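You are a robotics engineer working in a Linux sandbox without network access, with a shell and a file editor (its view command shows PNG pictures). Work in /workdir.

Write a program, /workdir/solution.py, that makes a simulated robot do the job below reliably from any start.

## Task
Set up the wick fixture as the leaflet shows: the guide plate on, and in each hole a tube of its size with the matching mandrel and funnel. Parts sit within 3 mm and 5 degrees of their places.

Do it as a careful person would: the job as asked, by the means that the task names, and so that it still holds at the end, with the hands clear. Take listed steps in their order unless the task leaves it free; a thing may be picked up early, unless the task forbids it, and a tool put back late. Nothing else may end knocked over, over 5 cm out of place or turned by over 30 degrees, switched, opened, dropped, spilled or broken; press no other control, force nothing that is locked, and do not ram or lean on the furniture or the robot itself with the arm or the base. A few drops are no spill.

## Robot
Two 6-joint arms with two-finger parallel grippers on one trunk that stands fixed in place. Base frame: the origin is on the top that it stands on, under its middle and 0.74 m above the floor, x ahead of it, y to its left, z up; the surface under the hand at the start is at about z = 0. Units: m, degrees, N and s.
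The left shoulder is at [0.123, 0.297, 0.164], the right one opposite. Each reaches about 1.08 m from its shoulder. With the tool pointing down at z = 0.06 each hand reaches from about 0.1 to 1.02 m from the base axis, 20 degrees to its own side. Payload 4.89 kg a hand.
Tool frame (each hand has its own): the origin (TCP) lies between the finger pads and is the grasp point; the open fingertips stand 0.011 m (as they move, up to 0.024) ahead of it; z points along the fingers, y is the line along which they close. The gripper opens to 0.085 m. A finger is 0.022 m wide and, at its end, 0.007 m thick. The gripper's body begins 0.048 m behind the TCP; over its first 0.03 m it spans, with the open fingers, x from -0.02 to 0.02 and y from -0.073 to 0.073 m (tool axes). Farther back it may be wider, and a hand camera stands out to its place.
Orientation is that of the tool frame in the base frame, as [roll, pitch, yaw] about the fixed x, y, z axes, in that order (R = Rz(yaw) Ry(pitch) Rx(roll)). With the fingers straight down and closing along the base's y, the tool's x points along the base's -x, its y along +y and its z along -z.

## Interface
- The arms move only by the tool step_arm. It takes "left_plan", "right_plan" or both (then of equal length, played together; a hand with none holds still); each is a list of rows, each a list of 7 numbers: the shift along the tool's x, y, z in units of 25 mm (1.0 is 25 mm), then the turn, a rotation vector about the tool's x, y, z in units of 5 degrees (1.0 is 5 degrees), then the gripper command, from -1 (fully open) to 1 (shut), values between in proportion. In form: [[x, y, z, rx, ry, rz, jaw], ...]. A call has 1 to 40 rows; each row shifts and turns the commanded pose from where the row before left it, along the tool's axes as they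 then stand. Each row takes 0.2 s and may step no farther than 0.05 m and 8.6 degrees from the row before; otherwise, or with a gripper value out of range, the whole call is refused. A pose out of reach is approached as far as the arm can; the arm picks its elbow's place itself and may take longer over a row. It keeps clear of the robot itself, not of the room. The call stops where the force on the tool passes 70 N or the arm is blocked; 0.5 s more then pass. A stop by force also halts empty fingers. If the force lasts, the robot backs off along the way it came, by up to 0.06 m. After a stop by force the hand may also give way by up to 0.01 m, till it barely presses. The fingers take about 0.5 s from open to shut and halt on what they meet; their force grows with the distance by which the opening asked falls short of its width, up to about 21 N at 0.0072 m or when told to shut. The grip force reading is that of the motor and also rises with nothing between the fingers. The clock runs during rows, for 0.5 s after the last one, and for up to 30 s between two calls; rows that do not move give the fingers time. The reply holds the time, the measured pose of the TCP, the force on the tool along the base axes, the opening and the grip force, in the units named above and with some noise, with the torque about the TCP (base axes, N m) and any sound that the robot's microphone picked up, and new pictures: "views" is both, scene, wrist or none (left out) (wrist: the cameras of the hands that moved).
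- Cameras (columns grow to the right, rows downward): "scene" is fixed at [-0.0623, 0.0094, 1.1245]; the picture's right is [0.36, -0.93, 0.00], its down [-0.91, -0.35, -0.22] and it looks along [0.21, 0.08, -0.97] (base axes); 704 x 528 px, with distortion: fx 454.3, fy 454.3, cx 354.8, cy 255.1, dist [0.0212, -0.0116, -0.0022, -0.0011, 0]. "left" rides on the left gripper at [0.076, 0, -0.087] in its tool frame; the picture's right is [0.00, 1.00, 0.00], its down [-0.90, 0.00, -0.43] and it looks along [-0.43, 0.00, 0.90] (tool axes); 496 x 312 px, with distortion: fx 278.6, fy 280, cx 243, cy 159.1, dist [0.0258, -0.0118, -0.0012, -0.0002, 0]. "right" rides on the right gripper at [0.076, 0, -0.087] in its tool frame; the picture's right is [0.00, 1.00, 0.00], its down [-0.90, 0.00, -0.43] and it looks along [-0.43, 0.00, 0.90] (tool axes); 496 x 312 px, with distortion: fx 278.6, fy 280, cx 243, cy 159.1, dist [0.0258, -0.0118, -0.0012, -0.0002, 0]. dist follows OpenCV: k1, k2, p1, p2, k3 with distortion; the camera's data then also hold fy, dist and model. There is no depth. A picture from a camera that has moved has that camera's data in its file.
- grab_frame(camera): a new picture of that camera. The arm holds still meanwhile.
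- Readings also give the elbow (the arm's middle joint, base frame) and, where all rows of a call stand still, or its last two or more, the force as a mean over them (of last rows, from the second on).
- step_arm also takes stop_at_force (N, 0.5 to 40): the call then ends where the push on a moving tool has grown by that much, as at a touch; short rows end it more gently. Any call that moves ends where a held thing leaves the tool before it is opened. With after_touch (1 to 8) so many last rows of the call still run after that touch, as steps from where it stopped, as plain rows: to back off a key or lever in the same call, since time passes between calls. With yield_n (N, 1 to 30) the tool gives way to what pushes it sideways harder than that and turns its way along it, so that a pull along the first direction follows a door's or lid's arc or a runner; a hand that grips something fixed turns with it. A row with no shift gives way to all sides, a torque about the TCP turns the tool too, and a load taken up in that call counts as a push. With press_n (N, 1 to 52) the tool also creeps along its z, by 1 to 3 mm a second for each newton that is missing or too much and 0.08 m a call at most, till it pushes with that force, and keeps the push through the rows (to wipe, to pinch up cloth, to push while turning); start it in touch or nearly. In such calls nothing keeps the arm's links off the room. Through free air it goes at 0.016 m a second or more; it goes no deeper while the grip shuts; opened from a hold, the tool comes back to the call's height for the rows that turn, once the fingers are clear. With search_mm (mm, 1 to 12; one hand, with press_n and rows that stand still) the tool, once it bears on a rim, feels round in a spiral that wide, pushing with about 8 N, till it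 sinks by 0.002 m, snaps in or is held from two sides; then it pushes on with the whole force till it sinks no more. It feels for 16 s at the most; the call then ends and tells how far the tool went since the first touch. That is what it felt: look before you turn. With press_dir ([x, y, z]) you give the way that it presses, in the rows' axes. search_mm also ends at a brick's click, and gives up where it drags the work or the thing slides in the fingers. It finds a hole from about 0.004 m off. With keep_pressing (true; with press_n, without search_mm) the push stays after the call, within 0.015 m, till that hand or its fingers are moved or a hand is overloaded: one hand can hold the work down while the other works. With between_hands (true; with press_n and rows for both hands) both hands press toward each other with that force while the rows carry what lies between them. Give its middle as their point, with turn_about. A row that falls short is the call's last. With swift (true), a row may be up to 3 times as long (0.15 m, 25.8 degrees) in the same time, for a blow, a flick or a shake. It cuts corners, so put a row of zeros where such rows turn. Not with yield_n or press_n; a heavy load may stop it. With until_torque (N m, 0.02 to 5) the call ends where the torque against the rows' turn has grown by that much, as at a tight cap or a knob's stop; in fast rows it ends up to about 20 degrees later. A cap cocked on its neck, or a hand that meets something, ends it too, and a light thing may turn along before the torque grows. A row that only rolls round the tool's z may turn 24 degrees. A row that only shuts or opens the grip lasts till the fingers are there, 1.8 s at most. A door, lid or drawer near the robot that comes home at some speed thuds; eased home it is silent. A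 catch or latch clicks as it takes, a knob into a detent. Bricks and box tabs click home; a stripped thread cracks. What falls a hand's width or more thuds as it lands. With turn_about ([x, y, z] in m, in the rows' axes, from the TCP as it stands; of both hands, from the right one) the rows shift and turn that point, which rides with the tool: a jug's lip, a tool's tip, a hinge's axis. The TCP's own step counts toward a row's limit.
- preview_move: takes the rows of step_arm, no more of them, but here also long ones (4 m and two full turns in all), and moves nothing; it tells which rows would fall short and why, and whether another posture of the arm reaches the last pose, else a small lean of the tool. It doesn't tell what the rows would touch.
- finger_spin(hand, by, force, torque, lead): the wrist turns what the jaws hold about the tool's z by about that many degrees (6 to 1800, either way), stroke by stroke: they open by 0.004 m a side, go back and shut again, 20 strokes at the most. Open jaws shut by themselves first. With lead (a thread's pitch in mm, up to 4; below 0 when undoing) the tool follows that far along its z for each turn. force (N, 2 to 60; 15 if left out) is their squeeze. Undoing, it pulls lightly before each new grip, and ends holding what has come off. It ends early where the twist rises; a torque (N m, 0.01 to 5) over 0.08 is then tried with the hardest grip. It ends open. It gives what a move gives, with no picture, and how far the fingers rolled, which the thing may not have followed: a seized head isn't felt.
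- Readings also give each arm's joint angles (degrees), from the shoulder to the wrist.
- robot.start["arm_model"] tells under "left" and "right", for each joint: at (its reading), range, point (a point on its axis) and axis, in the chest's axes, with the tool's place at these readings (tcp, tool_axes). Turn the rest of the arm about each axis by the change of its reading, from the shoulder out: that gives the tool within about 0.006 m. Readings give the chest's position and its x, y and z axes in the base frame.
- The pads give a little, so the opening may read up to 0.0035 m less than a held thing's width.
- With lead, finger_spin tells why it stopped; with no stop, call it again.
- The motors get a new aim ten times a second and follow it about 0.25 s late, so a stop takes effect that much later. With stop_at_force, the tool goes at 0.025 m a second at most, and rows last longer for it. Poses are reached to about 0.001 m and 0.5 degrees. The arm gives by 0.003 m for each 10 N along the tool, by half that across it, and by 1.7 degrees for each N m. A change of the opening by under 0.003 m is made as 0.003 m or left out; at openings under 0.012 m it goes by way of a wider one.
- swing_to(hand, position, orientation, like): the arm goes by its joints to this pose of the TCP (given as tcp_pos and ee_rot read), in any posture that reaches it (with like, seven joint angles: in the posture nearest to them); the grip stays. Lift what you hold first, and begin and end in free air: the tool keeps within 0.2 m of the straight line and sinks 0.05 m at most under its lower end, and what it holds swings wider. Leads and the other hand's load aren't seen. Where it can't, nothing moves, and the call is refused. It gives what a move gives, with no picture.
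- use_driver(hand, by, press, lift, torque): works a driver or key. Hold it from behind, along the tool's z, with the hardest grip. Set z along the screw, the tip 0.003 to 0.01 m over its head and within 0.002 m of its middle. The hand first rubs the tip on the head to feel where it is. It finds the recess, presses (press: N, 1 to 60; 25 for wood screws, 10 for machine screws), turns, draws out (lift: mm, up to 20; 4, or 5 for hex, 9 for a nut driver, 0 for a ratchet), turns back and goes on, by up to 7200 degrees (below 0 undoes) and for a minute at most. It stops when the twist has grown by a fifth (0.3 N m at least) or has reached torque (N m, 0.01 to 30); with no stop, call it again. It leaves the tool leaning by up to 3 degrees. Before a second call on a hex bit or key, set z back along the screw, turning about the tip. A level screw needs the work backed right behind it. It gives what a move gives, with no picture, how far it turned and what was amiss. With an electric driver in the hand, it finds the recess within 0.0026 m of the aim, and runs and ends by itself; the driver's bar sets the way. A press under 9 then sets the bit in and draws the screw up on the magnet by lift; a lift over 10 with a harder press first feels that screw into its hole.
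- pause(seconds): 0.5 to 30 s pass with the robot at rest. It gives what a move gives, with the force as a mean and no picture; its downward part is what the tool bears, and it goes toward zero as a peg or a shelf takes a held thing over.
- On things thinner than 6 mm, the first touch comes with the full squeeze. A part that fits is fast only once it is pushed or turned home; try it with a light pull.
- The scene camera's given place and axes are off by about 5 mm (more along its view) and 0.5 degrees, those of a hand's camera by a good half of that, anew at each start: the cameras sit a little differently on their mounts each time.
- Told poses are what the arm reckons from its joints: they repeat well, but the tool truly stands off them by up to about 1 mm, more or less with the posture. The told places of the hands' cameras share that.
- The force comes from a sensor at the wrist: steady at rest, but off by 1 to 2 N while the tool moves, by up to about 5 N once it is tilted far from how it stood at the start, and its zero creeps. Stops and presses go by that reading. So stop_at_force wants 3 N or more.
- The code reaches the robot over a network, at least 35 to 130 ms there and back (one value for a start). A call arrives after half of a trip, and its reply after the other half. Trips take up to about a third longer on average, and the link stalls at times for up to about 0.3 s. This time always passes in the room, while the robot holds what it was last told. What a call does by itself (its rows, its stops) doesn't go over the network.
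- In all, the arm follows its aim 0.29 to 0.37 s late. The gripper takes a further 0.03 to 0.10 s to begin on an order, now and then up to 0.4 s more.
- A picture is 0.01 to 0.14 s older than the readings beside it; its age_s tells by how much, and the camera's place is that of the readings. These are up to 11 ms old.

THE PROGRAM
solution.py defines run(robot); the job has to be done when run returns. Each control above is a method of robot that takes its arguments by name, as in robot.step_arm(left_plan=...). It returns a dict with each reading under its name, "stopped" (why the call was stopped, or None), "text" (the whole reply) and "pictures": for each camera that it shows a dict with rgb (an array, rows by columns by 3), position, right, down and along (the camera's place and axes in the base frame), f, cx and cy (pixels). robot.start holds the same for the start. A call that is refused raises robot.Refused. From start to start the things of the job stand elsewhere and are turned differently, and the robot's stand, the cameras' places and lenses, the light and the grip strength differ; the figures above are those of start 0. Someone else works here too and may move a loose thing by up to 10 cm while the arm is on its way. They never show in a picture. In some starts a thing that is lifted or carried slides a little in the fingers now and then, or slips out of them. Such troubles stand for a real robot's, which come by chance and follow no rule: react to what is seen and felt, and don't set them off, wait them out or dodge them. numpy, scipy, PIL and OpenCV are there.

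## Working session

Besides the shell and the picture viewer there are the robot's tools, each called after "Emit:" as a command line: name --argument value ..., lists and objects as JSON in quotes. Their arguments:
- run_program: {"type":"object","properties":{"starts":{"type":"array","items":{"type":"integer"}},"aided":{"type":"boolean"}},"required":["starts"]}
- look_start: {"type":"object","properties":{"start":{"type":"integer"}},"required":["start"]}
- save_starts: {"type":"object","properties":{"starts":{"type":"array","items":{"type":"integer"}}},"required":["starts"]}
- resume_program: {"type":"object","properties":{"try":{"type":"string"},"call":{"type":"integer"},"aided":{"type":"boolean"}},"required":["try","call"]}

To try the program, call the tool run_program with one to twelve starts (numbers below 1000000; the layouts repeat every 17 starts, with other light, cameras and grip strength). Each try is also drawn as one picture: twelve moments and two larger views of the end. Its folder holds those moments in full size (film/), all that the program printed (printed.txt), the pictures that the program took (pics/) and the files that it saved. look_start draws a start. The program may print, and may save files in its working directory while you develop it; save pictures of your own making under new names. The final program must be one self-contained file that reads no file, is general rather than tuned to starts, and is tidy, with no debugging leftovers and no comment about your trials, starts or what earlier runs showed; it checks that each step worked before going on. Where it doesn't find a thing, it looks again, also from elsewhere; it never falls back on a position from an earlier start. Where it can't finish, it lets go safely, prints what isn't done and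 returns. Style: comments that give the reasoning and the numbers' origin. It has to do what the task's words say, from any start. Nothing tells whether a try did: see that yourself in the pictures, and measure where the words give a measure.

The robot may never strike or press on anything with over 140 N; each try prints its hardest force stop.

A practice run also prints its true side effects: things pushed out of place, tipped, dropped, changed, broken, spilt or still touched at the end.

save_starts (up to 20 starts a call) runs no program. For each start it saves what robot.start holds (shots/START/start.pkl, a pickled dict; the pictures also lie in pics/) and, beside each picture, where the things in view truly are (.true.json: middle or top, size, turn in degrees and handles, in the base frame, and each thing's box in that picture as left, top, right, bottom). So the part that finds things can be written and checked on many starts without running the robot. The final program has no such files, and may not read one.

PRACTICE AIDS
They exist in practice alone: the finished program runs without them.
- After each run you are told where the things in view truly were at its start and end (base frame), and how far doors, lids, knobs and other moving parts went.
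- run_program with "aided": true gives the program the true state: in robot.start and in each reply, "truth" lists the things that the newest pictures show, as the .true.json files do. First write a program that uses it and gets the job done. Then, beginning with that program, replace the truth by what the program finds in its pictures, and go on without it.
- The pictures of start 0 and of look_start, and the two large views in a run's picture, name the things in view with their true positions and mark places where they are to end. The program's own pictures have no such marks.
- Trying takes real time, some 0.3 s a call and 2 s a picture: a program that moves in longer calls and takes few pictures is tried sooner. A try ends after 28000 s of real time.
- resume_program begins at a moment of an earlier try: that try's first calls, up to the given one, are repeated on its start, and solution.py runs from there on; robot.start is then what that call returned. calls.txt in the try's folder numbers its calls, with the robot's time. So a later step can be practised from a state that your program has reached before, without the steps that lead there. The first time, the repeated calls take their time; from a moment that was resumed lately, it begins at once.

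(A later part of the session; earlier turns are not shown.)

View /workdir/tmp/m0.png

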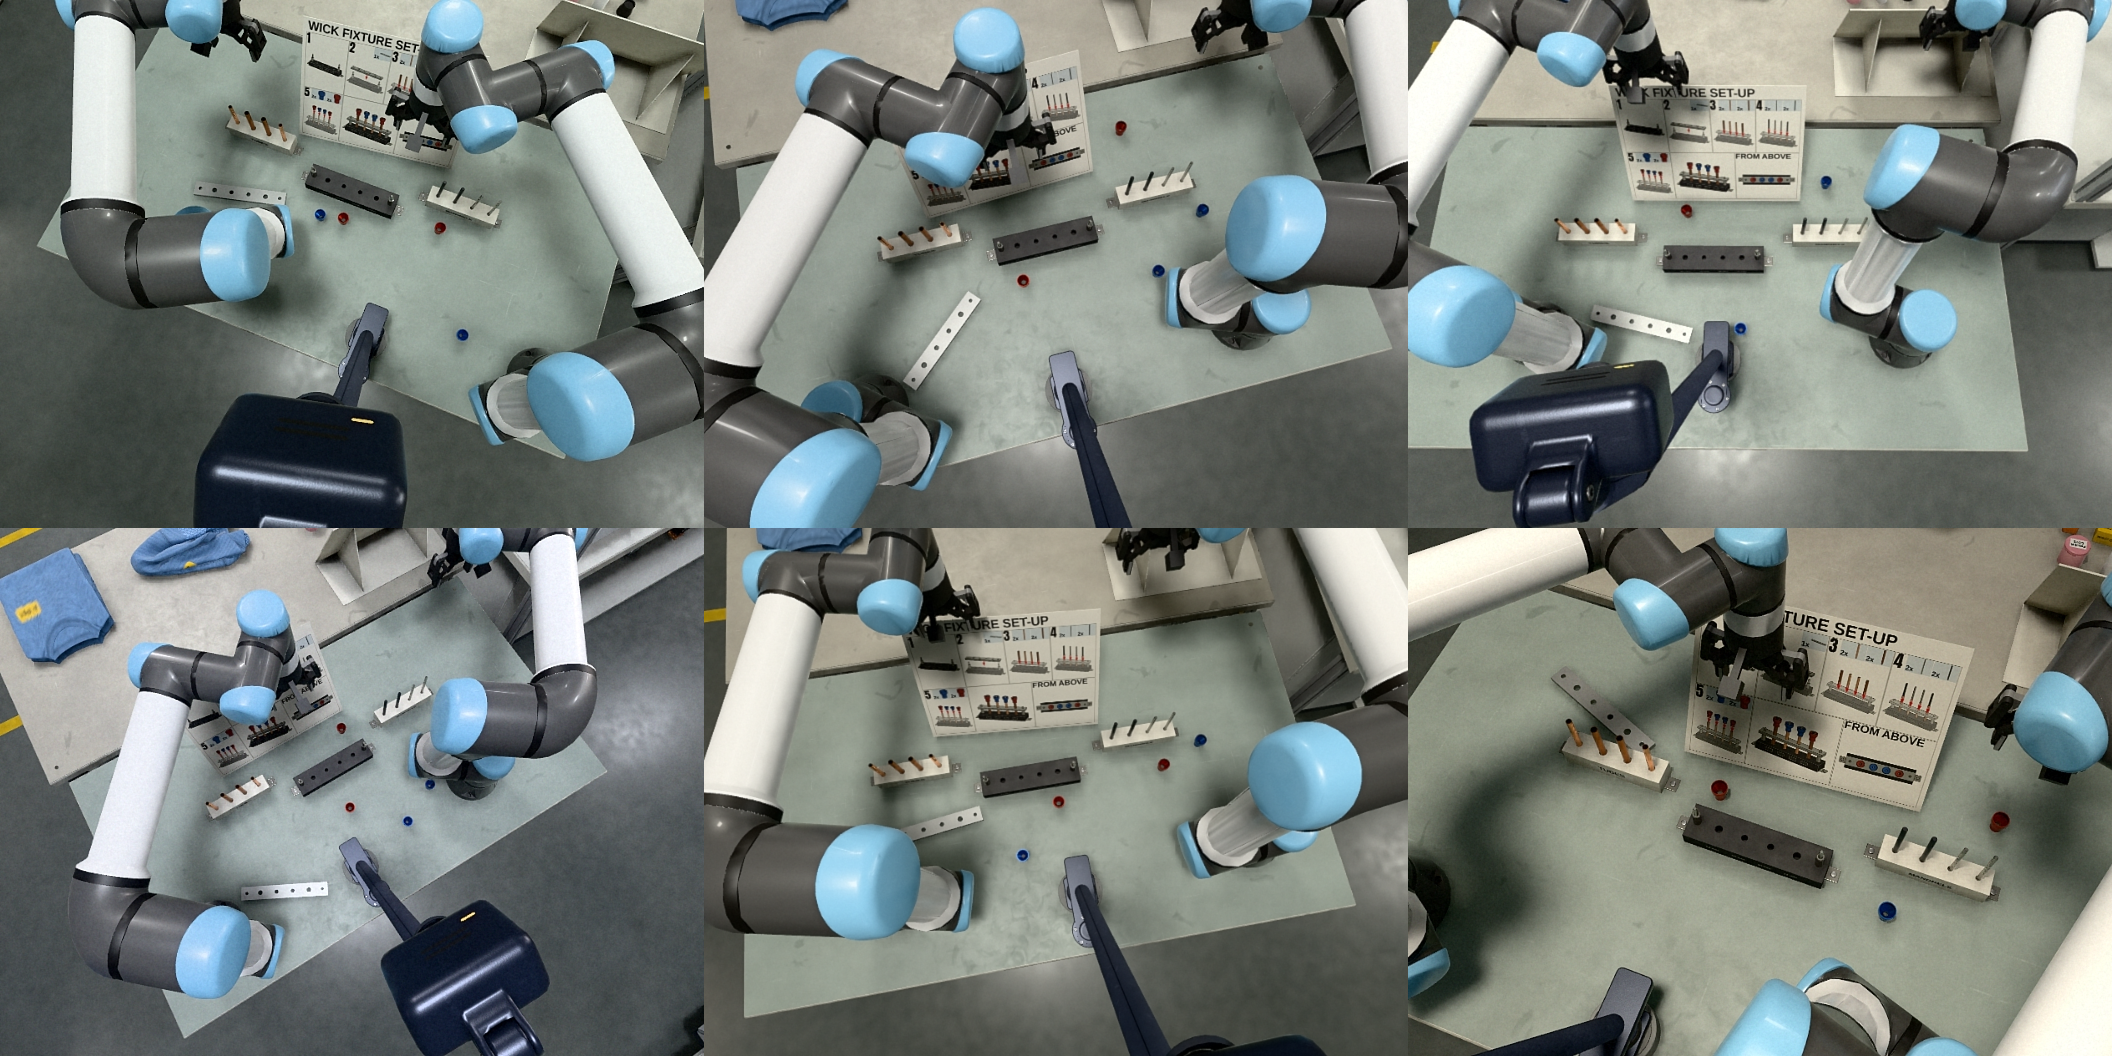

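View /workdir/tmp/m6.png

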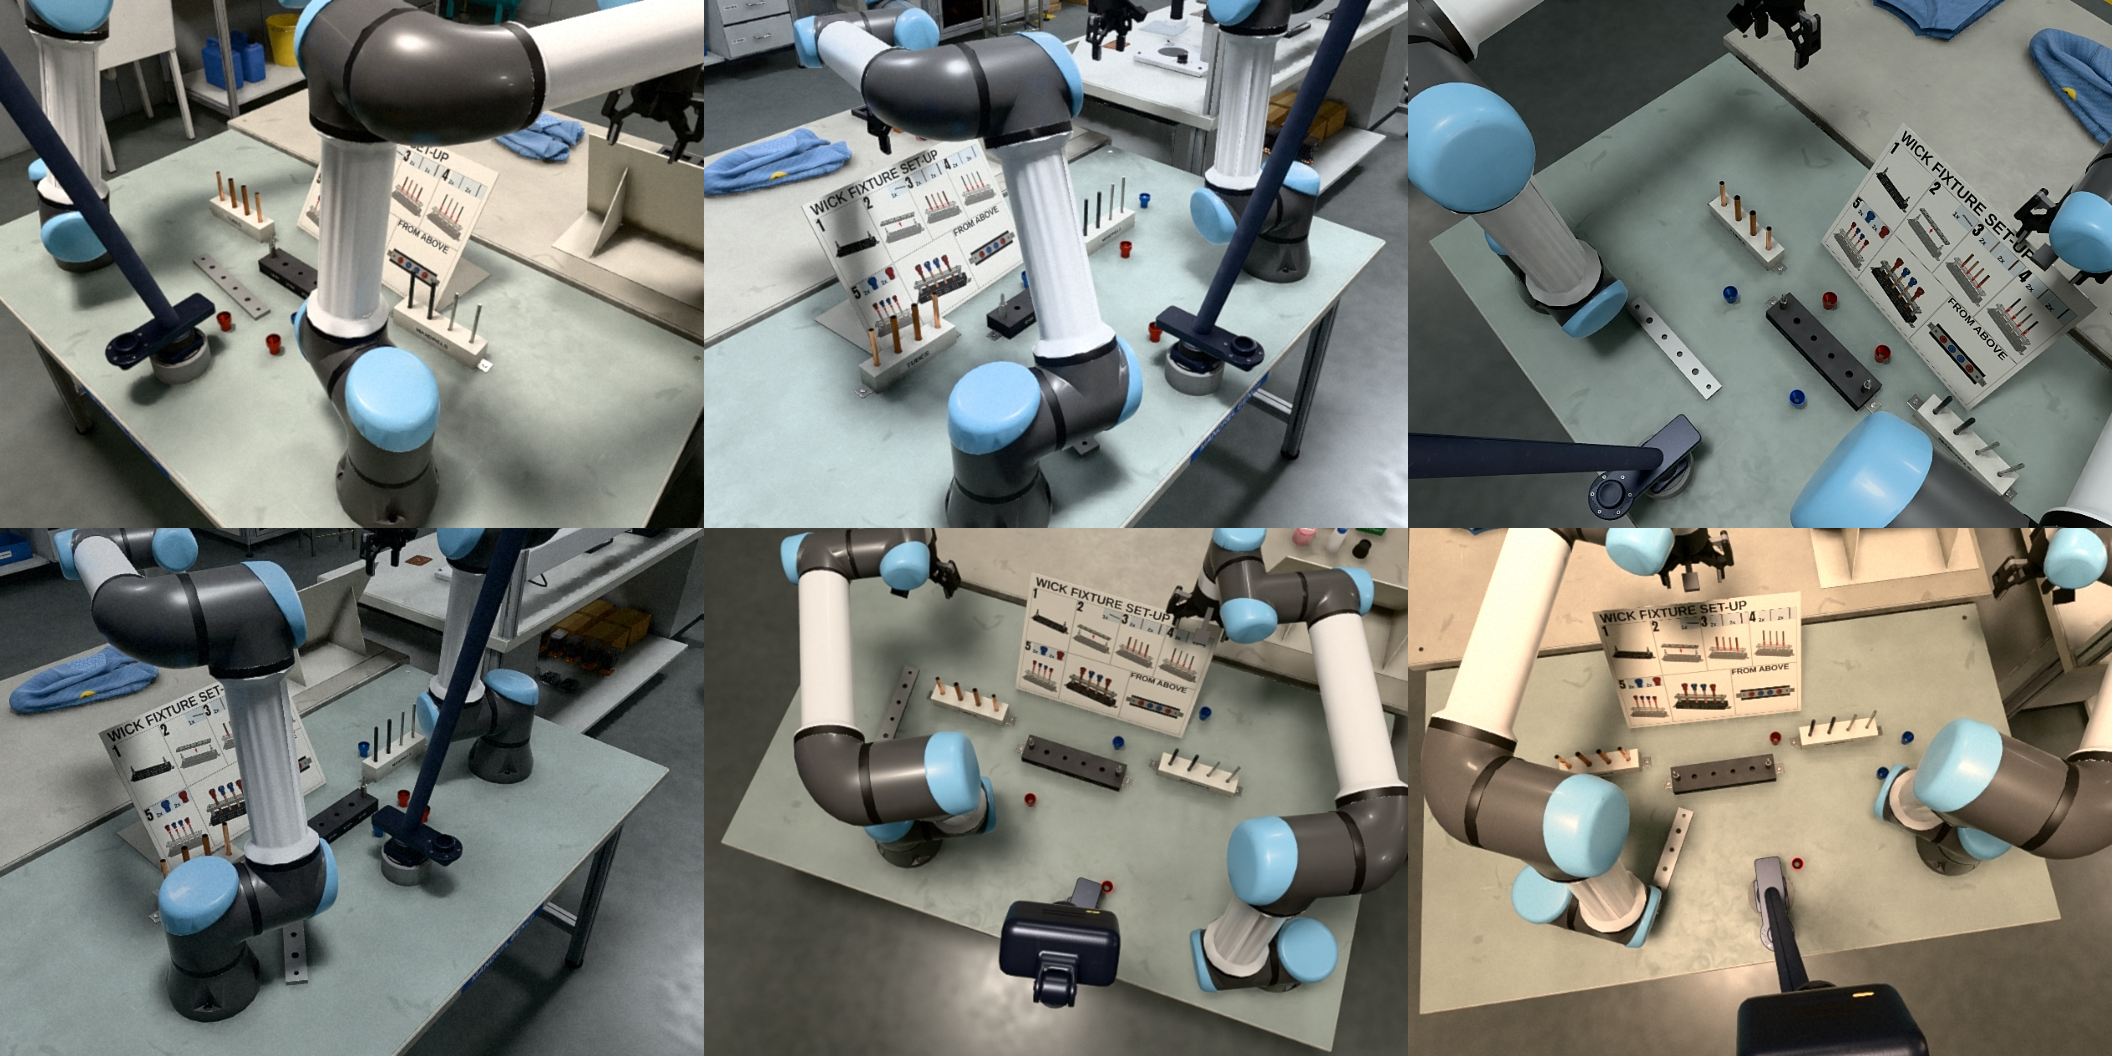

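View /workdir/tmp/m12.png

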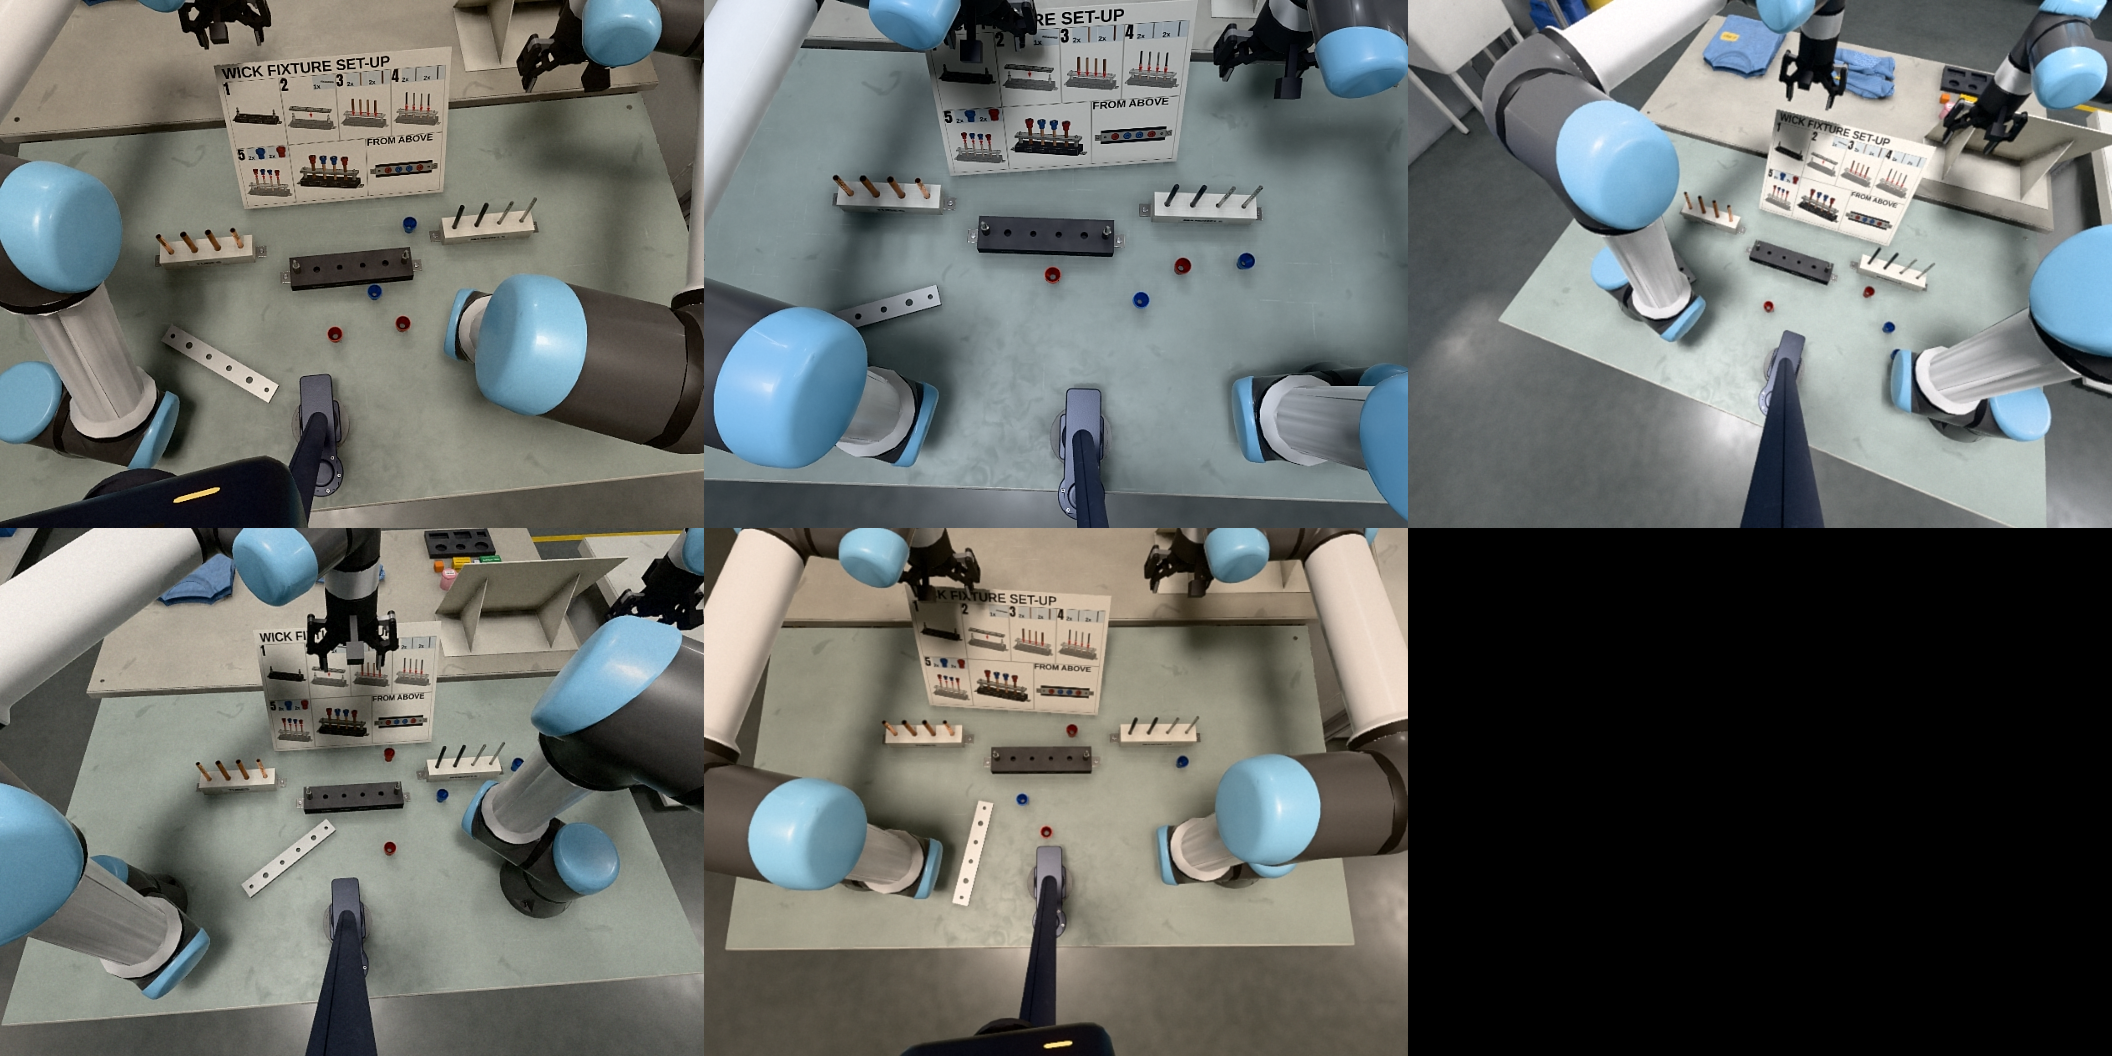

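```bash
cd /workdir; python3 -c "
import pickle, json
for i in range(17):
    d=pickle.load(open(f'shots/{i}/start.pkl','rb'))
    th={}
    for c in ['scene','left','right']:
        for t in json.load(open(f'shots/{i}/pics/000_{c}.true.json'))['things']:
            th[(t['name'],tuple(t['centre']))]=t
    print('==',i,'L',d['left_tcp_pos'],d['left_ee_rot'],'R',d['right_tcp_pos'],d['right_ee_rot'],'cam',d['pictures']['scene']['position'],d['pictures']['scene']['f'], d['pictures']['left']['f'],d['pictures']['right']['f'],d['pictures']['left']['rgb'].shape, d['arm_model']['left']['point'][0],d['arm_model']['right']['point'][0], d['chest position'])
    import collections
    g=collections.defaultdict(list)
    for k in sorted(th): g[k[0]].append((k[1][:2],th[k]['yaw']) if k[0] in ('guide plate','wick leaflet') else k[1][:2])
    for k in g: print('   ',k,g[k])
"
```

```text
== 0 L [0.4281, 0.4579, 0.327] [-180.0, 0.0, -180.0] R [0.3864, 0.0424, 0.339] [-180.0, 0.0, 180.0] cam [-0.0623  0.0094  1.1245] 454.3 278.6 278.6 (312, 496, 3) [0.06, 0.42, 0.0] [0.06, -0.42, 0.0] [-0.0, 0.0002, 0.164]
    guide plate [((0.229, 0.441), 104.0)]
    narrow copper tube [(0.4, 0.382), (0.4, 0.517)]
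    narrow funnel [(0.091, -0.213), (0.247, 0.22)]
    thick mandrel [(0.4, -0.088), (0.4, -0.043)]
    thin mandrel [(0.4, -0.134), (0.401, -0.179)]
    wick leaflet [((0.567, 0.169), -83.0)]
    wide copper tube [(0.4, 0.427), (0.4, 0.472)]
    wide funnel [(0.26, 0.162), (0.326, -0.076)]
== 1 L [0.3885, 0.0057, 0.3677] [-180.0, -0.1, 180.0] R [0.5678, -0.4522, 0.2939] [180.0, 0.1, 179.9] cam [5.0000e-04 1.9200e-02 1.1215e+00] 485.0 278.6 278.6 (312, 496, 3) [0.06, 0.42, 0.0] [0.06, -0.42, 0.0] [-0.0001, -0.0, 0.164]
    guide plate [((0.173, 0.247), 133.0)]
    narrow copper tube [(0.4, 0.182), (0.4, 0.317)]
    narrow funnel [(0.204, -0.263), (0.321, -0.408)]
    starter kit leaflet [(0.901, -0.55)]
    thick mandrel [(0.4, -0.288), (0.4, -0.243)]
    thin mandrel [(0.4, -0.334), (0.401, -0.379)]
    wick leaflet [((0.573, 0.029), -86.0)]
    wide copper tube [(0.4, 0.227), (0.4, 0.272)]
    wide funnel [(0.256, 0.042), (0.579, -0.28)]
== 2 L [0.4619, 0.1086, 0.37] [-179.9, 0.0, 179.8] R [0.6354, -0.491, 0.2863] [179.9, 0.0, -180.0] cam [-0.1233 -0.1058  1.1838] 511.5 278.6 278.6 (312, 496, 3) [0.06, 0.42, 0.0] [0.06, -0.42, 0.0] [-0.0, -0.0002, 0.1638]
    guide plate [((0.084, 0.185), 77.0)]
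    narrow copper tube [(0.3, 0.232), (0.3, 0.367)]
    narrow funnel [(0.07, -0.048), (0.441, -0.255)]
    starter kit leaflet [(0.801, -0.5)]
    thick mandrel [(0.3, -0.238), (0.3, -0.193)]
    thin mandrel [(0.3, -0.284), (0.301, -0.328)]
    wick leaflet [((0.494, 0.02), -90.0)]
    wide copper tube [(0.3, 0.277), (0.3, 0.322)]
    wide funnel [(0.362, 0.09)]
== 3 L [0.3844, -0.0512, 0.3609] [179.9, 0.0, 179.9] R [0.4846, -0.5543, 0.3145] [180.0, 0.1, -180.0] cam [-0.0333  0.031   1.1948] 410.8 278.6 278.6 (312, 496, 3) [0.06, 0.42, 0.0] [0.06, -0.42, 0.0] [-0.0, -0.0001, 0.1638]
    guide plate [((0.053, 0.216), 62.0)]
    narrow copper tube [(0.35, 0.132), (0.35, 0.267)]
    narrow funnel [(0.04, -0.181), (0.097, -0.295)]
    starter kit leaflet [(0.851, -0.6)]
    thick mandrel [(0.35, -0.338), (0.35, -0.293)]
    thin mandrel [(0.35, -0.384), (0.351, -0.428)]
    wick leaflet [((0.533, 0.01), -90.0)]
    wide copper tube [(0.35, 0.177), (0.35, 0.222)]
    wide funnel [(0.159, -0.06), (0.382, -0.162)]
== 4 L [0.531, 0.1812, 0.3131] [180.0, 0.0, -180.0] R [0.5697, -0.2277, 0.3571] [180.0, -0.1, 179.9] cam [-0.0102  0.0518  1.0868] 447.1 278.6 278.6 (312, 496, 3) [0.06, 0.42, 0.0] [0.06, -0.42, 0.0] [-0.0001, 0.0, 0.164]
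    guide plate [((0.209, 0.321), -83.0)]
    narrow copper tube [(0.35, 0.282), (0.35, 0.417)]
    narrow funnel [(0.103, 0.117), (0.31, -0.362)]
    thick mandrel [(0.35, -0.188), (0.35, -0.143)]
    thin mandrel [(0.35, -0.234), (0.351, -0.278)]
    wick leaflet [((0.518, 0.079), -95.0)]
    wide copper tube [(0.35, 0.327), (0.35, 0.372)]
    wide funnel [(0.215, 0.013), (0.264, -0.258)]
== 5 L [0.4738, -0.028, 0.2786] [180.0, 0.0, 179.9] R [0.4423, -0.4, 0.369] [-179.8, 0.1, 180.0] cam [-0.0497 -0.2323  1.1282] 722.5 278.6 278.6 (312, 496, 3) [0.06, 0.42, 0.0] [0.06, -0.42, 0.0] [0.0001, -0.0, 0.1641]
    guide plate [((0.49, 0.275), 67.0)]
    narrow copper tube [(0.4, 0.132), (0.4, 0.267)]
    narrow funnel [(0.303, -0.309)]
    thick mandrel [(0.4, -0.338), (0.4, -0.293)]
    thin mandrel [(0.4, -0.384), (0.401, -0.429)]
    wick leaflet [((0.576, -0.099), -86.0)]
    wide copper tube [(0.4, 0.177), (0.4, 0.222)]
    wide funnel [(0.41, 0.014), (0.515, -0.442)]
== 6 L [0.5568, 0.0687, 0.2911] [-180.0, 0.0, -180.0] R [0.5925, -0.4887, 0.3662] [180.0, 0.0, 180.0] cam [-0.3203 -0.6853  0.7926] 572.2 278.6 278.6 (312, 496, 3) [0.06, 0.42, 0.0] [0.06, -0.42, 0.0] [0.0001, 0.0, 0.164]
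    guide plate [((0.188, 0.098), -97.0)]
    narrow copper tube [(0.35, 0.182), (0.35, 0.317)]
    narrow funnel [(0.196, -0.096)]
    starter kit leaflet [(0.851, -0.55)]
    thick mandrel [(0.35, -0.288), (0.35, -0.243)]
    thin mandrel [(0.35, -0.334), (0.351, -0.378)]
    wick leaflet [((0.503, -0.071), -96.0)]
    wide copper tube [(0.35, 0.227), (0.35, 0.272)]
    wide funnel [(0.106, 0.009), (0.127, -0.104)]
== 7 L [0.6532, 0.0685, 0.2746] [-180.0, 0.0, -180.0] R [0.5871, -0.4998, 0.335] [180.0, 0.0, 180.0] cam [-0.437   0.8698  0.8699] 722.5 278.6 278.6 (312, 496, 3) [0.06, 0.42, 0.0] [0.06, -0.42, 0.0] [0.0001, -0.0001, 0.1639]
    guide plate [((0.142, 0.224), 165.0)]
    narrow copper tube [(0.4, 0.232), (0.4, 0.367)]
    narrow funnel [(0.401, -0.009), (0.416, -0.443)]
    starter kit leaflet [(0.901, -0.5)]
    thick mandrel [(0.4, -0.238), (0.4, -0.193)]
    thin mandrel [(0.4, -0.284), (0.401, -0.329)]
    wick leaflet [((0.55, 0.129), -87.0)]
    wide copper tube [(0.4, 0.277), (0.4, 0.322)]
    wide funnel [(0.108, -0.04), (0.319, -0.234)]
== 8 L [0.537, 0.3097, 0.3731] [180.0, 0.0, -180.0] R [0.6047, -0.2009, 0.2894] [179.9, -0.1, -180.0] cam [ 0.0183 -0.2257  1.0732] 602.3 278.6 278.6 (312, 496, 3) [0.06, 0.42, 0.0] [0.06, -0.42, 0.0] [0.0, 0.0001, 0.1638]
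    guide plate [((0.141, 0.161), 91.0)]
    narrow copper tube [(0.4, 0.182), (0.4, 0.317)]
    narrow funnel [(0.243, -0.067), (0.285, 0.163)]
    thick mandrel [(0.4, -0.288), (0.4, -0.243)]
    thin mandrel [(0.4, -0.334), (0.401, -0.379)]
    wick leaflet [((0.574, -0.082), -96.0)]
    wide copper tube [(0.4, 0.227), (0.4, 0.272)]
    wide funnel [(0.414, -0.11), (0.417, 0.029)]
== 9 L [0.5556, 0.0784, 0.3141] [180.0, 0.0, 179.9] R [0.5152, -0.5139, 0.3413] [180.0, 0.0, 180.0] cam [-0.5966  0.7864  0.9382] 689.8 278.6 278.6 (312, 496, 3) [0.06, 0.42, 0.0] [0.06, -0.42, 0.0] [0.0, -0.0001, 0.164]
    guide plate [((0.05, 0.255), -40.0)]
    narrow copper tube [(0.25, 0.232), (0.25, 0.367)]
    narrow funnel [(0.105, -0.039), (0.323, -0.234)]
    starter kit leaflet [(0.751, -0.5)]
    thick mandrel [(0.25, -0.238), (0.25, -0.193)]
    thin mandrel [(0.25, -0.284), (0.251, -0.328)]
    wick leaflet [((0.407, 0.117), -91.0)]
    wide copper tube [(0.25, 0.277), (0.25, 0.322)]
    wide funnel [(0.069, -0.139), (0.132, -0.151)]
== 10 L [0.4936, 0.4871, 0.3282] [-179.8, -0.3, 179.7] R [0.5583, -0.0547, 0.3532] [180.0, 0.0, 180.0] cam [-0.17   -0.003   1.4545] 656.8 278.6 278.6 (312, 496, 3) [0.06, 0.42, 0.0] [0.06, -0.42, 0.0] [0.0001, 0.0, 0.164]
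    guide plate [((0.333, 0.568), -177.0)]
    narrow copper tube [(0.4, 0.332), (0.4, 0.467)]
    narrow funnel [(0.418, 0.037), (0.556, -0.138)]
    thick mandrel [(0.4, -0.137), (0.4, -0.092)]
    thin mandrel [(0.4, -0.184), (0.401, -0.228)]
    wick leaflet [((0.579, 0.107), -90.0)]
    wide copper tube [(0.4, 0.378), (0.4, 0.423)]
    wide funnel [(0.085, -0.038), (0.221, 0.187)]
== 11 L [0.5575, 0.0655, 0.376] [-180.0, 0.0, -180.0] R [0.4816, -0.5461, 0.3233] [-180.0, 0.1, 180.0] cam [-0.0474  0.0192  1.1979] 522.2 278.6 278.6 (312, 496, 3) [0.06, 0.42, 0.0] [0.06, -0.42, 0.0] [-0.0001, 0.0002, 0.1639]
    guide plate [((0.111, 0.217), 155.0)]
    narrow copper tube [(0.35, 0.282), (0.35, 0.417)]
    narrow funnel [(0.238, -0.296), (0.316, -0.371)]
    thick mandrel [(0.35, -0.188), (0.35, -0.143)]
    thin mandrel [(0.35, -0.234), (0.351, -0.278)]
    wick leaflet [((0.528, 0.071), -92.0)]
    wide copper tube [(0.35, 0.327), (0.35, 0.372)]
    wide funnel [(0.059, -0.067), (0.358, -0.062)]
== 12 L [0.6411, 0.0944, 0.2769] [-180.0, -0.1, -179.7] R [0.4523, -0.4224, 0.3365] [-180.0, 0.0, 180.0] cam [-0.085  -0.0575  1.0372] 549.2 278.6 278.6 (312, 496, 3) [0.06, 0.42, 0.0] [0.06, -0.42, 0.0] [-0.0001, 0.0, 0.164]
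    guide plate [((0.13, 0.183), -124.0)]
    narrow copper tube [(0.35, 0.132), (0.35, 0.267)]
    narrow funnel [(0.234, -0.12), (0.371, -0.207)]
    thick mandrel [(0.35, -0.337), (0.35, -0.292)]
    thin mandrel [(0.35, -0.384), (0.351, -0.428)]
    wick leaflet [((0.544, -0.08), -90.0)]
    wide copper tube [(0.35, 0.178), (0.35, 0.223)]
    wide funnel [(0.158, -0.038), (0.167, -0.167)]
== 13 L [0.5384, 0.1584, 0.309] [179.9, 0.2, -179.9] R [0.5124, -0.2284, 0.2906] [180.0, 0.0, 180.0] cam [0.0453 0.0409 1.0742] 612.2 278.6 278.6 (312, 496, 3) [0.06, 0.42, 0.0] [0.06, -0.42, 0.0] [-0.0001, -0.0002, 0.1641]
    guide plate [((0.193, 0.368), -72.0)]
    narrow copper tube [(0.4, 0.282), (0.4, 0.417)]
    narrow funnel [(0.228, -0.098), (0.304, -0.282)]
    thick mandrel [(0.4, -0.188), (0.4, -0.143)]
    thin mandrel [(0.4, -0.234), (0.401, -0.279)]
    wick leaflet [((0.57, 0.052), -84.0)]
    wide copper tube [(0.4, 0.327), (0.4, 0.372)]
    wide funnel [(0.267, 0.056), (0.291, -0.171)]
== 14 L [0.5447, 0.1348, 0.3509] [180.0, 0.0, 180.0] R [0.5804, -0.243, 0.3087] [180.0, 0.0, -180.0] cam [-0.0999  0.0211  0.84  ] 311.0 278.6 278.6 (312, 496, 3) [0.06, 0.42, 0.0] [0.06, -0.42, 0.0] [0.0001, 0.0004, 0.164]
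    guide plate [((0.198, 0.422), -122.0)]
    narrow copper tube [(0.35, 0.282), (0.35, 0.417)]
    narrow funnel [(0.128, -0.263), (0.19, -0.231)]
    starter kit leaflet [(0.851, -0.45)]
    thick mandrel [(0.35, -0.188), (0.35, -0.143)]
    thin mandrel [(0.35, -0.234), (0.351, -0.278)]
    wick leaflet [((0.54, 0.017), -90.0)]
    wide copper tube [(0.35, 0.327), (0.35, 0.372)]
    wide funnel [(0.137, 0.087), (0.272, -0.162)]
== 15 L [0.3872, -0.0348, 0.361] [180.0, 0.0, -180.0] R [0.4699, -0.5969, 0.3171] [-179.9, 0.0, -180.0] cam [-0.0949 -0.0046  0.8414] 372.7 278.6 278.6 (312, 496, 3) [0.06, 0.42, 0.0] [0.06, -0.42, 0.0] [-0.0001, -0.0, 0.1641]
    guide plate [((0.154, 0.123), 127.0)]
    narrow copper tube [(0.35, 0.182), (0.35, 0.317)]
    narrow funnel [(0.279, -0.247), (0.353, -0.453)]
    thick mandrel [(0.35, -0.288), (0.35, -0.243)]
    thin mandrel [(0.35, -0.334), (0.351, -0.378)]
    wick leaflet [((0.541, -0.039), -89.0)]
    wide copper tube [(0.35, 0.227), (0.35, 0.272)]
    wide funnel [(0.153, -0.105), (0.405, -0.13)]
== 16 L [0.5276, 0.1912, 0.33] [-180.0, 0.0, 180.0] R [0.5522, -0.255, 0.3061] [-180.0, 0.0, 180.0] cam [-0.0317 -0.0159  1.0872] 463.9 278.6 278.6 (312, 496, 3) [0.06, 0.42, 0.0] [0.06, -0.42, 0.0] [-0.0001, -0.0002, 0.1639]
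    guide plate [((0.072, 0.177), 168.0)]
    narrow copper tube [(0.35, 0.232), (0.35, 0.367)]
    narrow funnel [(0.191, 0.065), (0.281, -0.317)]
    thick mandrel [(0.35, -0.238), (0.35, -0.193)]
    thin mandrel [(0.35, -0.284), (0.351, -0.328)]
    wick leaflet [((0.52, 0.084), -94.0)]
    wide copper tube [(0.35, 0.277), (0.35, 0.322)]
    wide funnel [(0.114, 0.008), (0.363, -0.054)]
```

Emit:
look_start --start 13

```text
time_s: 0.0
left_tcp_pos: [0.5384, 0.1584, 0.309]
left_ee_rot: [179.9, 0.2, -179.9]
left_wrist_force: [0.0, 0.0, 0.0]
left_wrist_torque: [0.0, 0.0, 0.0]
left_gripper_width: 0.0852
left_finger_force: 0.1
left_joint angles: [14.5, 5.1, 0.0, 90.2, 95.5, 90.1, 14.6]
left_elbow: [0.0949, 0.404, 0.587]
right_tcp_pos: [0.5124, -0.2284, 0.2906]
right_ee_rot: [180.0, 0.0, 180.0]
right_wrist_force: [0.0, 0.0, 0.0]
right_wrist_torque: [0.0, 0.0, 0.0]
right_gripper_width: 0.0852
right_finger_force: 0.1
right_joint angles: [7.1, -2.1, 0.0, 100.3, 98.2, 90.0, 7.1]
right_elbow: [0.044, -0.415, 0.5889]
chest position: [-0.0001, -0.0002, 0.1641]
chest axes: [[1.0, -0.0002, 0.0], [0.0002, 1.0, 0.0], [0.0, 0.0, 1.0]]
pictures: runs/002_start13/pics/000_scene.png, runs/002_start13/pics/000_right.png, runs/002_start13/pics/000_left.png
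```

View /workdir/runs/002_start13/pics/000_scene.png

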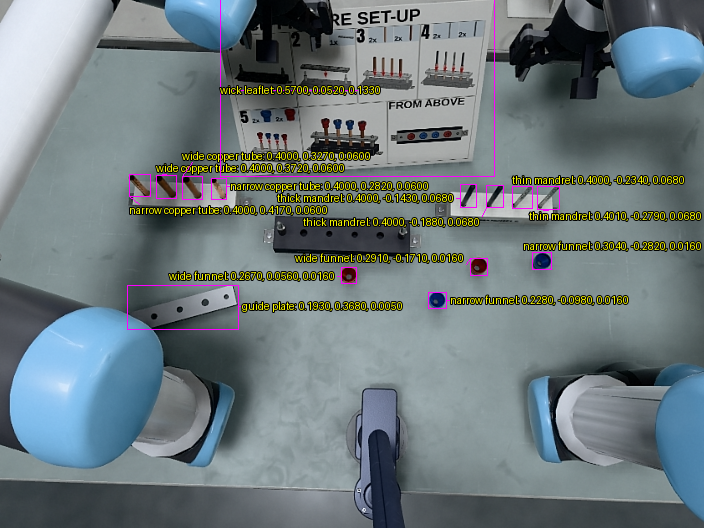

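```bash
cd /workdir; python3 -c "
import cv2, numpy as np
ims=[]
for i in [13,4,16,8,5,14]:
    a=cv2.imread(f'shots/{i}/pics/000_left.png'); b=cv2.imread(f'shots/{i}/pics/000_right.png')
    ims.append(np.hstack([a[::-1,::-1],b[::-1,::-1]]))
cv2.imwrite('tmp/w.png',np.vstack([np.hstack(ims[0:2]),np.hstack(ims[2:4]),np.hstack(ims[4:6])]))
"; ls pics runs runs/*
```

```text
pics:

runs:
002_start13

runs/002_start13:
pics
```

View /workdir/tmp/w.png

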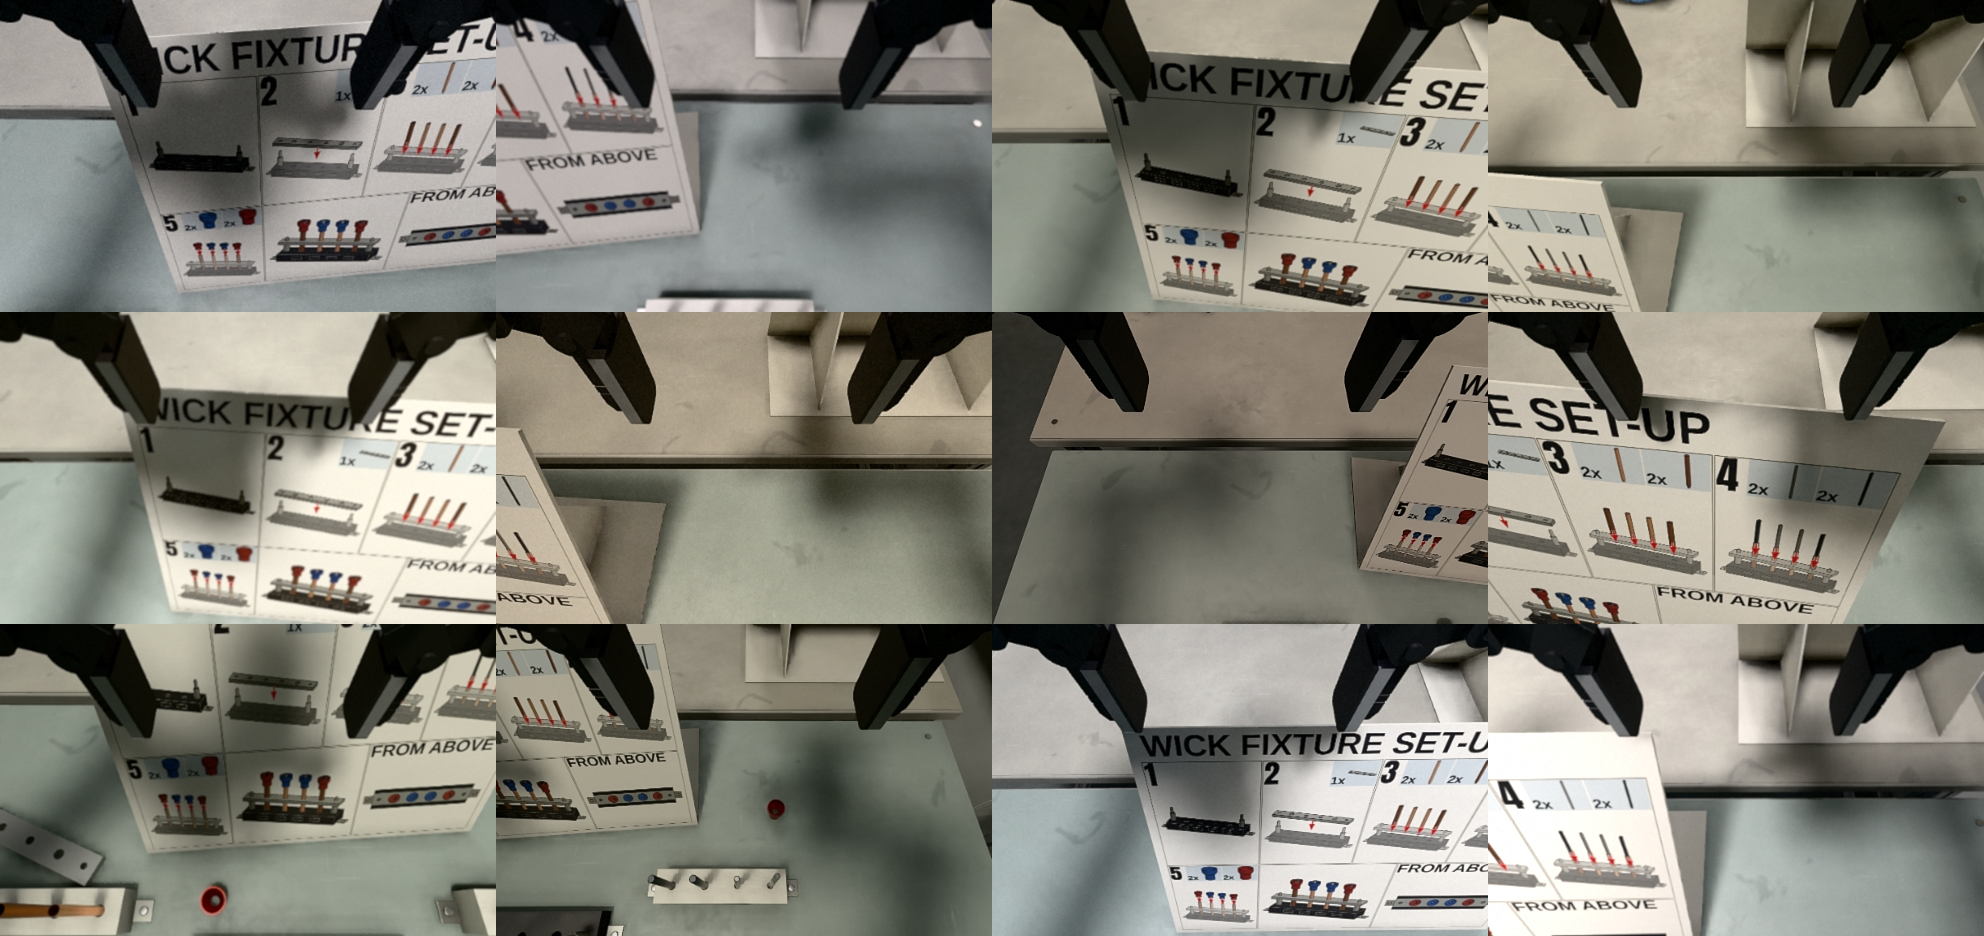

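```bash
mkdir -p /workdir/dev; cd /workdir/dev; cat > base.py <<'EOF'
import pickle, time, math
import numpy as np, cv2
from scipy.spatial.transform import Rotation as Rot

def down(yaw, pitch=0.0):
    """yaw 0 = start orientation; pitch>0 leans fingers toward the tool's -x (away from the camera)"""
    return (Rot.from_euler('z', yaw, degrees=True) * Rot.from_euler('xyz', [180, 0, 180], degrees=True) * Rot.from_euler('y', pitch, degrees=True)).as_matrix()

LOG=[]
class Arm:
    def __init__(s, robot, side):
        s.r=robot; s.side=side; s.jaw=-1.0; s.take(robot.start)
    def take(s, rep):
        s.rep=rep
        s.p=np.array(rep[s.side+'_tcp_pos'],float)
        s.R=Rot.from_euler('xyz',rep[s.side+'_ee_rot'],degrees=True).as_matrix()
        s.f=np.array(rep[s.side+'_wrist_force'],float)
        s.w=rep[s.side+'_gripper_width']
    def rows(s, p, R=None, step=0.045, turn=8.0, p0=None, R0=None, jaw=None):
        p0=s.p if p0 is None else p0; R0=s.R if R0 is None else R0
        R=R0 if R is None else R
        jaw=s.jaw if jaw is None else jaw
        d=np.array(p)-p0; rv=Rot.from_matrix(R0.T@R).as_rotvec()
        n=max(1,int(math.ceil(max(np.linalg.norm(d)/step, np.degrees(np.linalg.norm(rv))/turn))))
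        out=[]; Rc=R0.copy()
        for i in range(n):
            out.append([*(Rc.T@d/n/0.025), *(np.degrees(rv)/n/5), jaw]); Rc=Rc@Rot.from_rotvec(rv/n).as_matrix()
        return [[float(v) for v in r] for r in out]
    def play(s, rows, **kw):
        for i in range(0,len(rows),40):
            rep=s.r.step_arm(**{s.side+'_plan':rows[i:i+40]}, **kw); s.take(rep)
            if rep['stopped']: print('STOP',rep['stopped']); break
        return rep
    def go(s, p, R=None, step=0.045, **kw):
        rep=s.play(s.rows(p,R,step),**kw)
        return rep
    def grip(s, width, n=1):
        s.jaw=float(np.clip(1-2*width/0.085,-1,1)); return s.play([[0,0,0,0,0,0,s.jaw]]*n)
    def look(s, tag=''):
        rep=s.r.grab_frame(camera=s.side); s.take(rep)
        LOG.append((tag,s.side,rep)); return rep
def dump(name='log.pkl'):
    pickle.dump(LOG,open(name,'wb'))
def truth(rep,name):
    return [t for t in rep['truth'] if t['name']==name]
EOF
cat > ex1.py <<'EOF'
def run(robot):
    L=Arm(robot,'left'); Rr=Arm(robot,'right')
    print(robot.start.get('truth'))
    print([m for m in dir(robot) if not m.startswith('_')])
    # start 1
    def g(a,p,R,tag):
        t=time.time()
        rep=a.go(p,R); print(tag,np.round(a.p-np.array(p),4),rep['time_s'],a.f, round(time.time()-t,2))
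        rep=a.look(tag); print('   after look',np.round(a.p-np.array(p),4),rep['time_s'],round(time.time()-t,2))
        return rep
    rep=g(L,[0.36,-0.01,0.2],down(0),'fix')
    print(rep['text']); print(rep.keys())
    g(L,[0.36,-0.01,0.10],down(0),'fix2')
    g(L,[0.35,0.08,0.09],down(0),'fix3')
    g(L,[0.30,0.08,0.08],down(0,-35),'fix4')
    g(L,[0.30,-0.01,0.12],down(0,-35),'fix5')
    g(L,[0.33,0.03,0.22],down(0,-35),'leaf')
    g(L,[0.42,-0.05,0.20],down(0,-35),'leaf2')
    g(L,[0.42,0.10,0.20],down(0,-35),'leaf3')
    g(L,[0.30,0.04,0.2],down(0),'up')
    g(L,[0.27,0.04,0.06],down(0),'funnel')
    g(L,[0.245,0.04,0.06],down(0,-35),'funnel2')
    g(L,[0.30,0.04,0.2],down(0),'up')
    g(L,[0.40,0.25,0.2],down(0),'tubes')
    g(L,[0.41,0.25,0.15],down(0),'tubes2')
    g(L,[0.36,0.25,0.15],down(0,-35),'tubes3')
    g(L,[0.36,0.25,0.25],down(0),'up')
    g(L,[0.21,0.21,0.15],down(40),'plate')
    g(L,[0.21,0.21,0.06],down(40),'plate2')
    g(L,[0.21,0.21,0.25],down(0),'up')
    g(Rr,[0.40,-0.31,0.25],down(0),'mand')
    g(Rr,[0.41,-0.31,0.165],down(0),'mand2')
    g(Rr,[0.36,-0.31,0.165],down(0,-35),'mand3')
    g(Rr,[0.34,-0.408,0.2],down(0),'up')
    g(Rr,[0.33,-0.408,0.06],down(0),'nf')
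    dump()
EOF
cat base.py ex1.py > ../solution.py
```

```text
(no output)
```

```bash
cd /workdir/dev; sed -i 's/\[0.35,0.08,0.09\]/[0.35,0.07,0.12]/; s/\[0.30,0.08,0.08\]/[0.29,0.07,0.10]/; s/\[0.36,-0.01,0.10\]/[0.36,-0.03,0.12]/; s/\[0.30,-0.01,0.12\]/[0.29,-0.03,0.12]/' ex1.py; cat base.py ex1.py > ../solution.py
```

```text
(no output)
```

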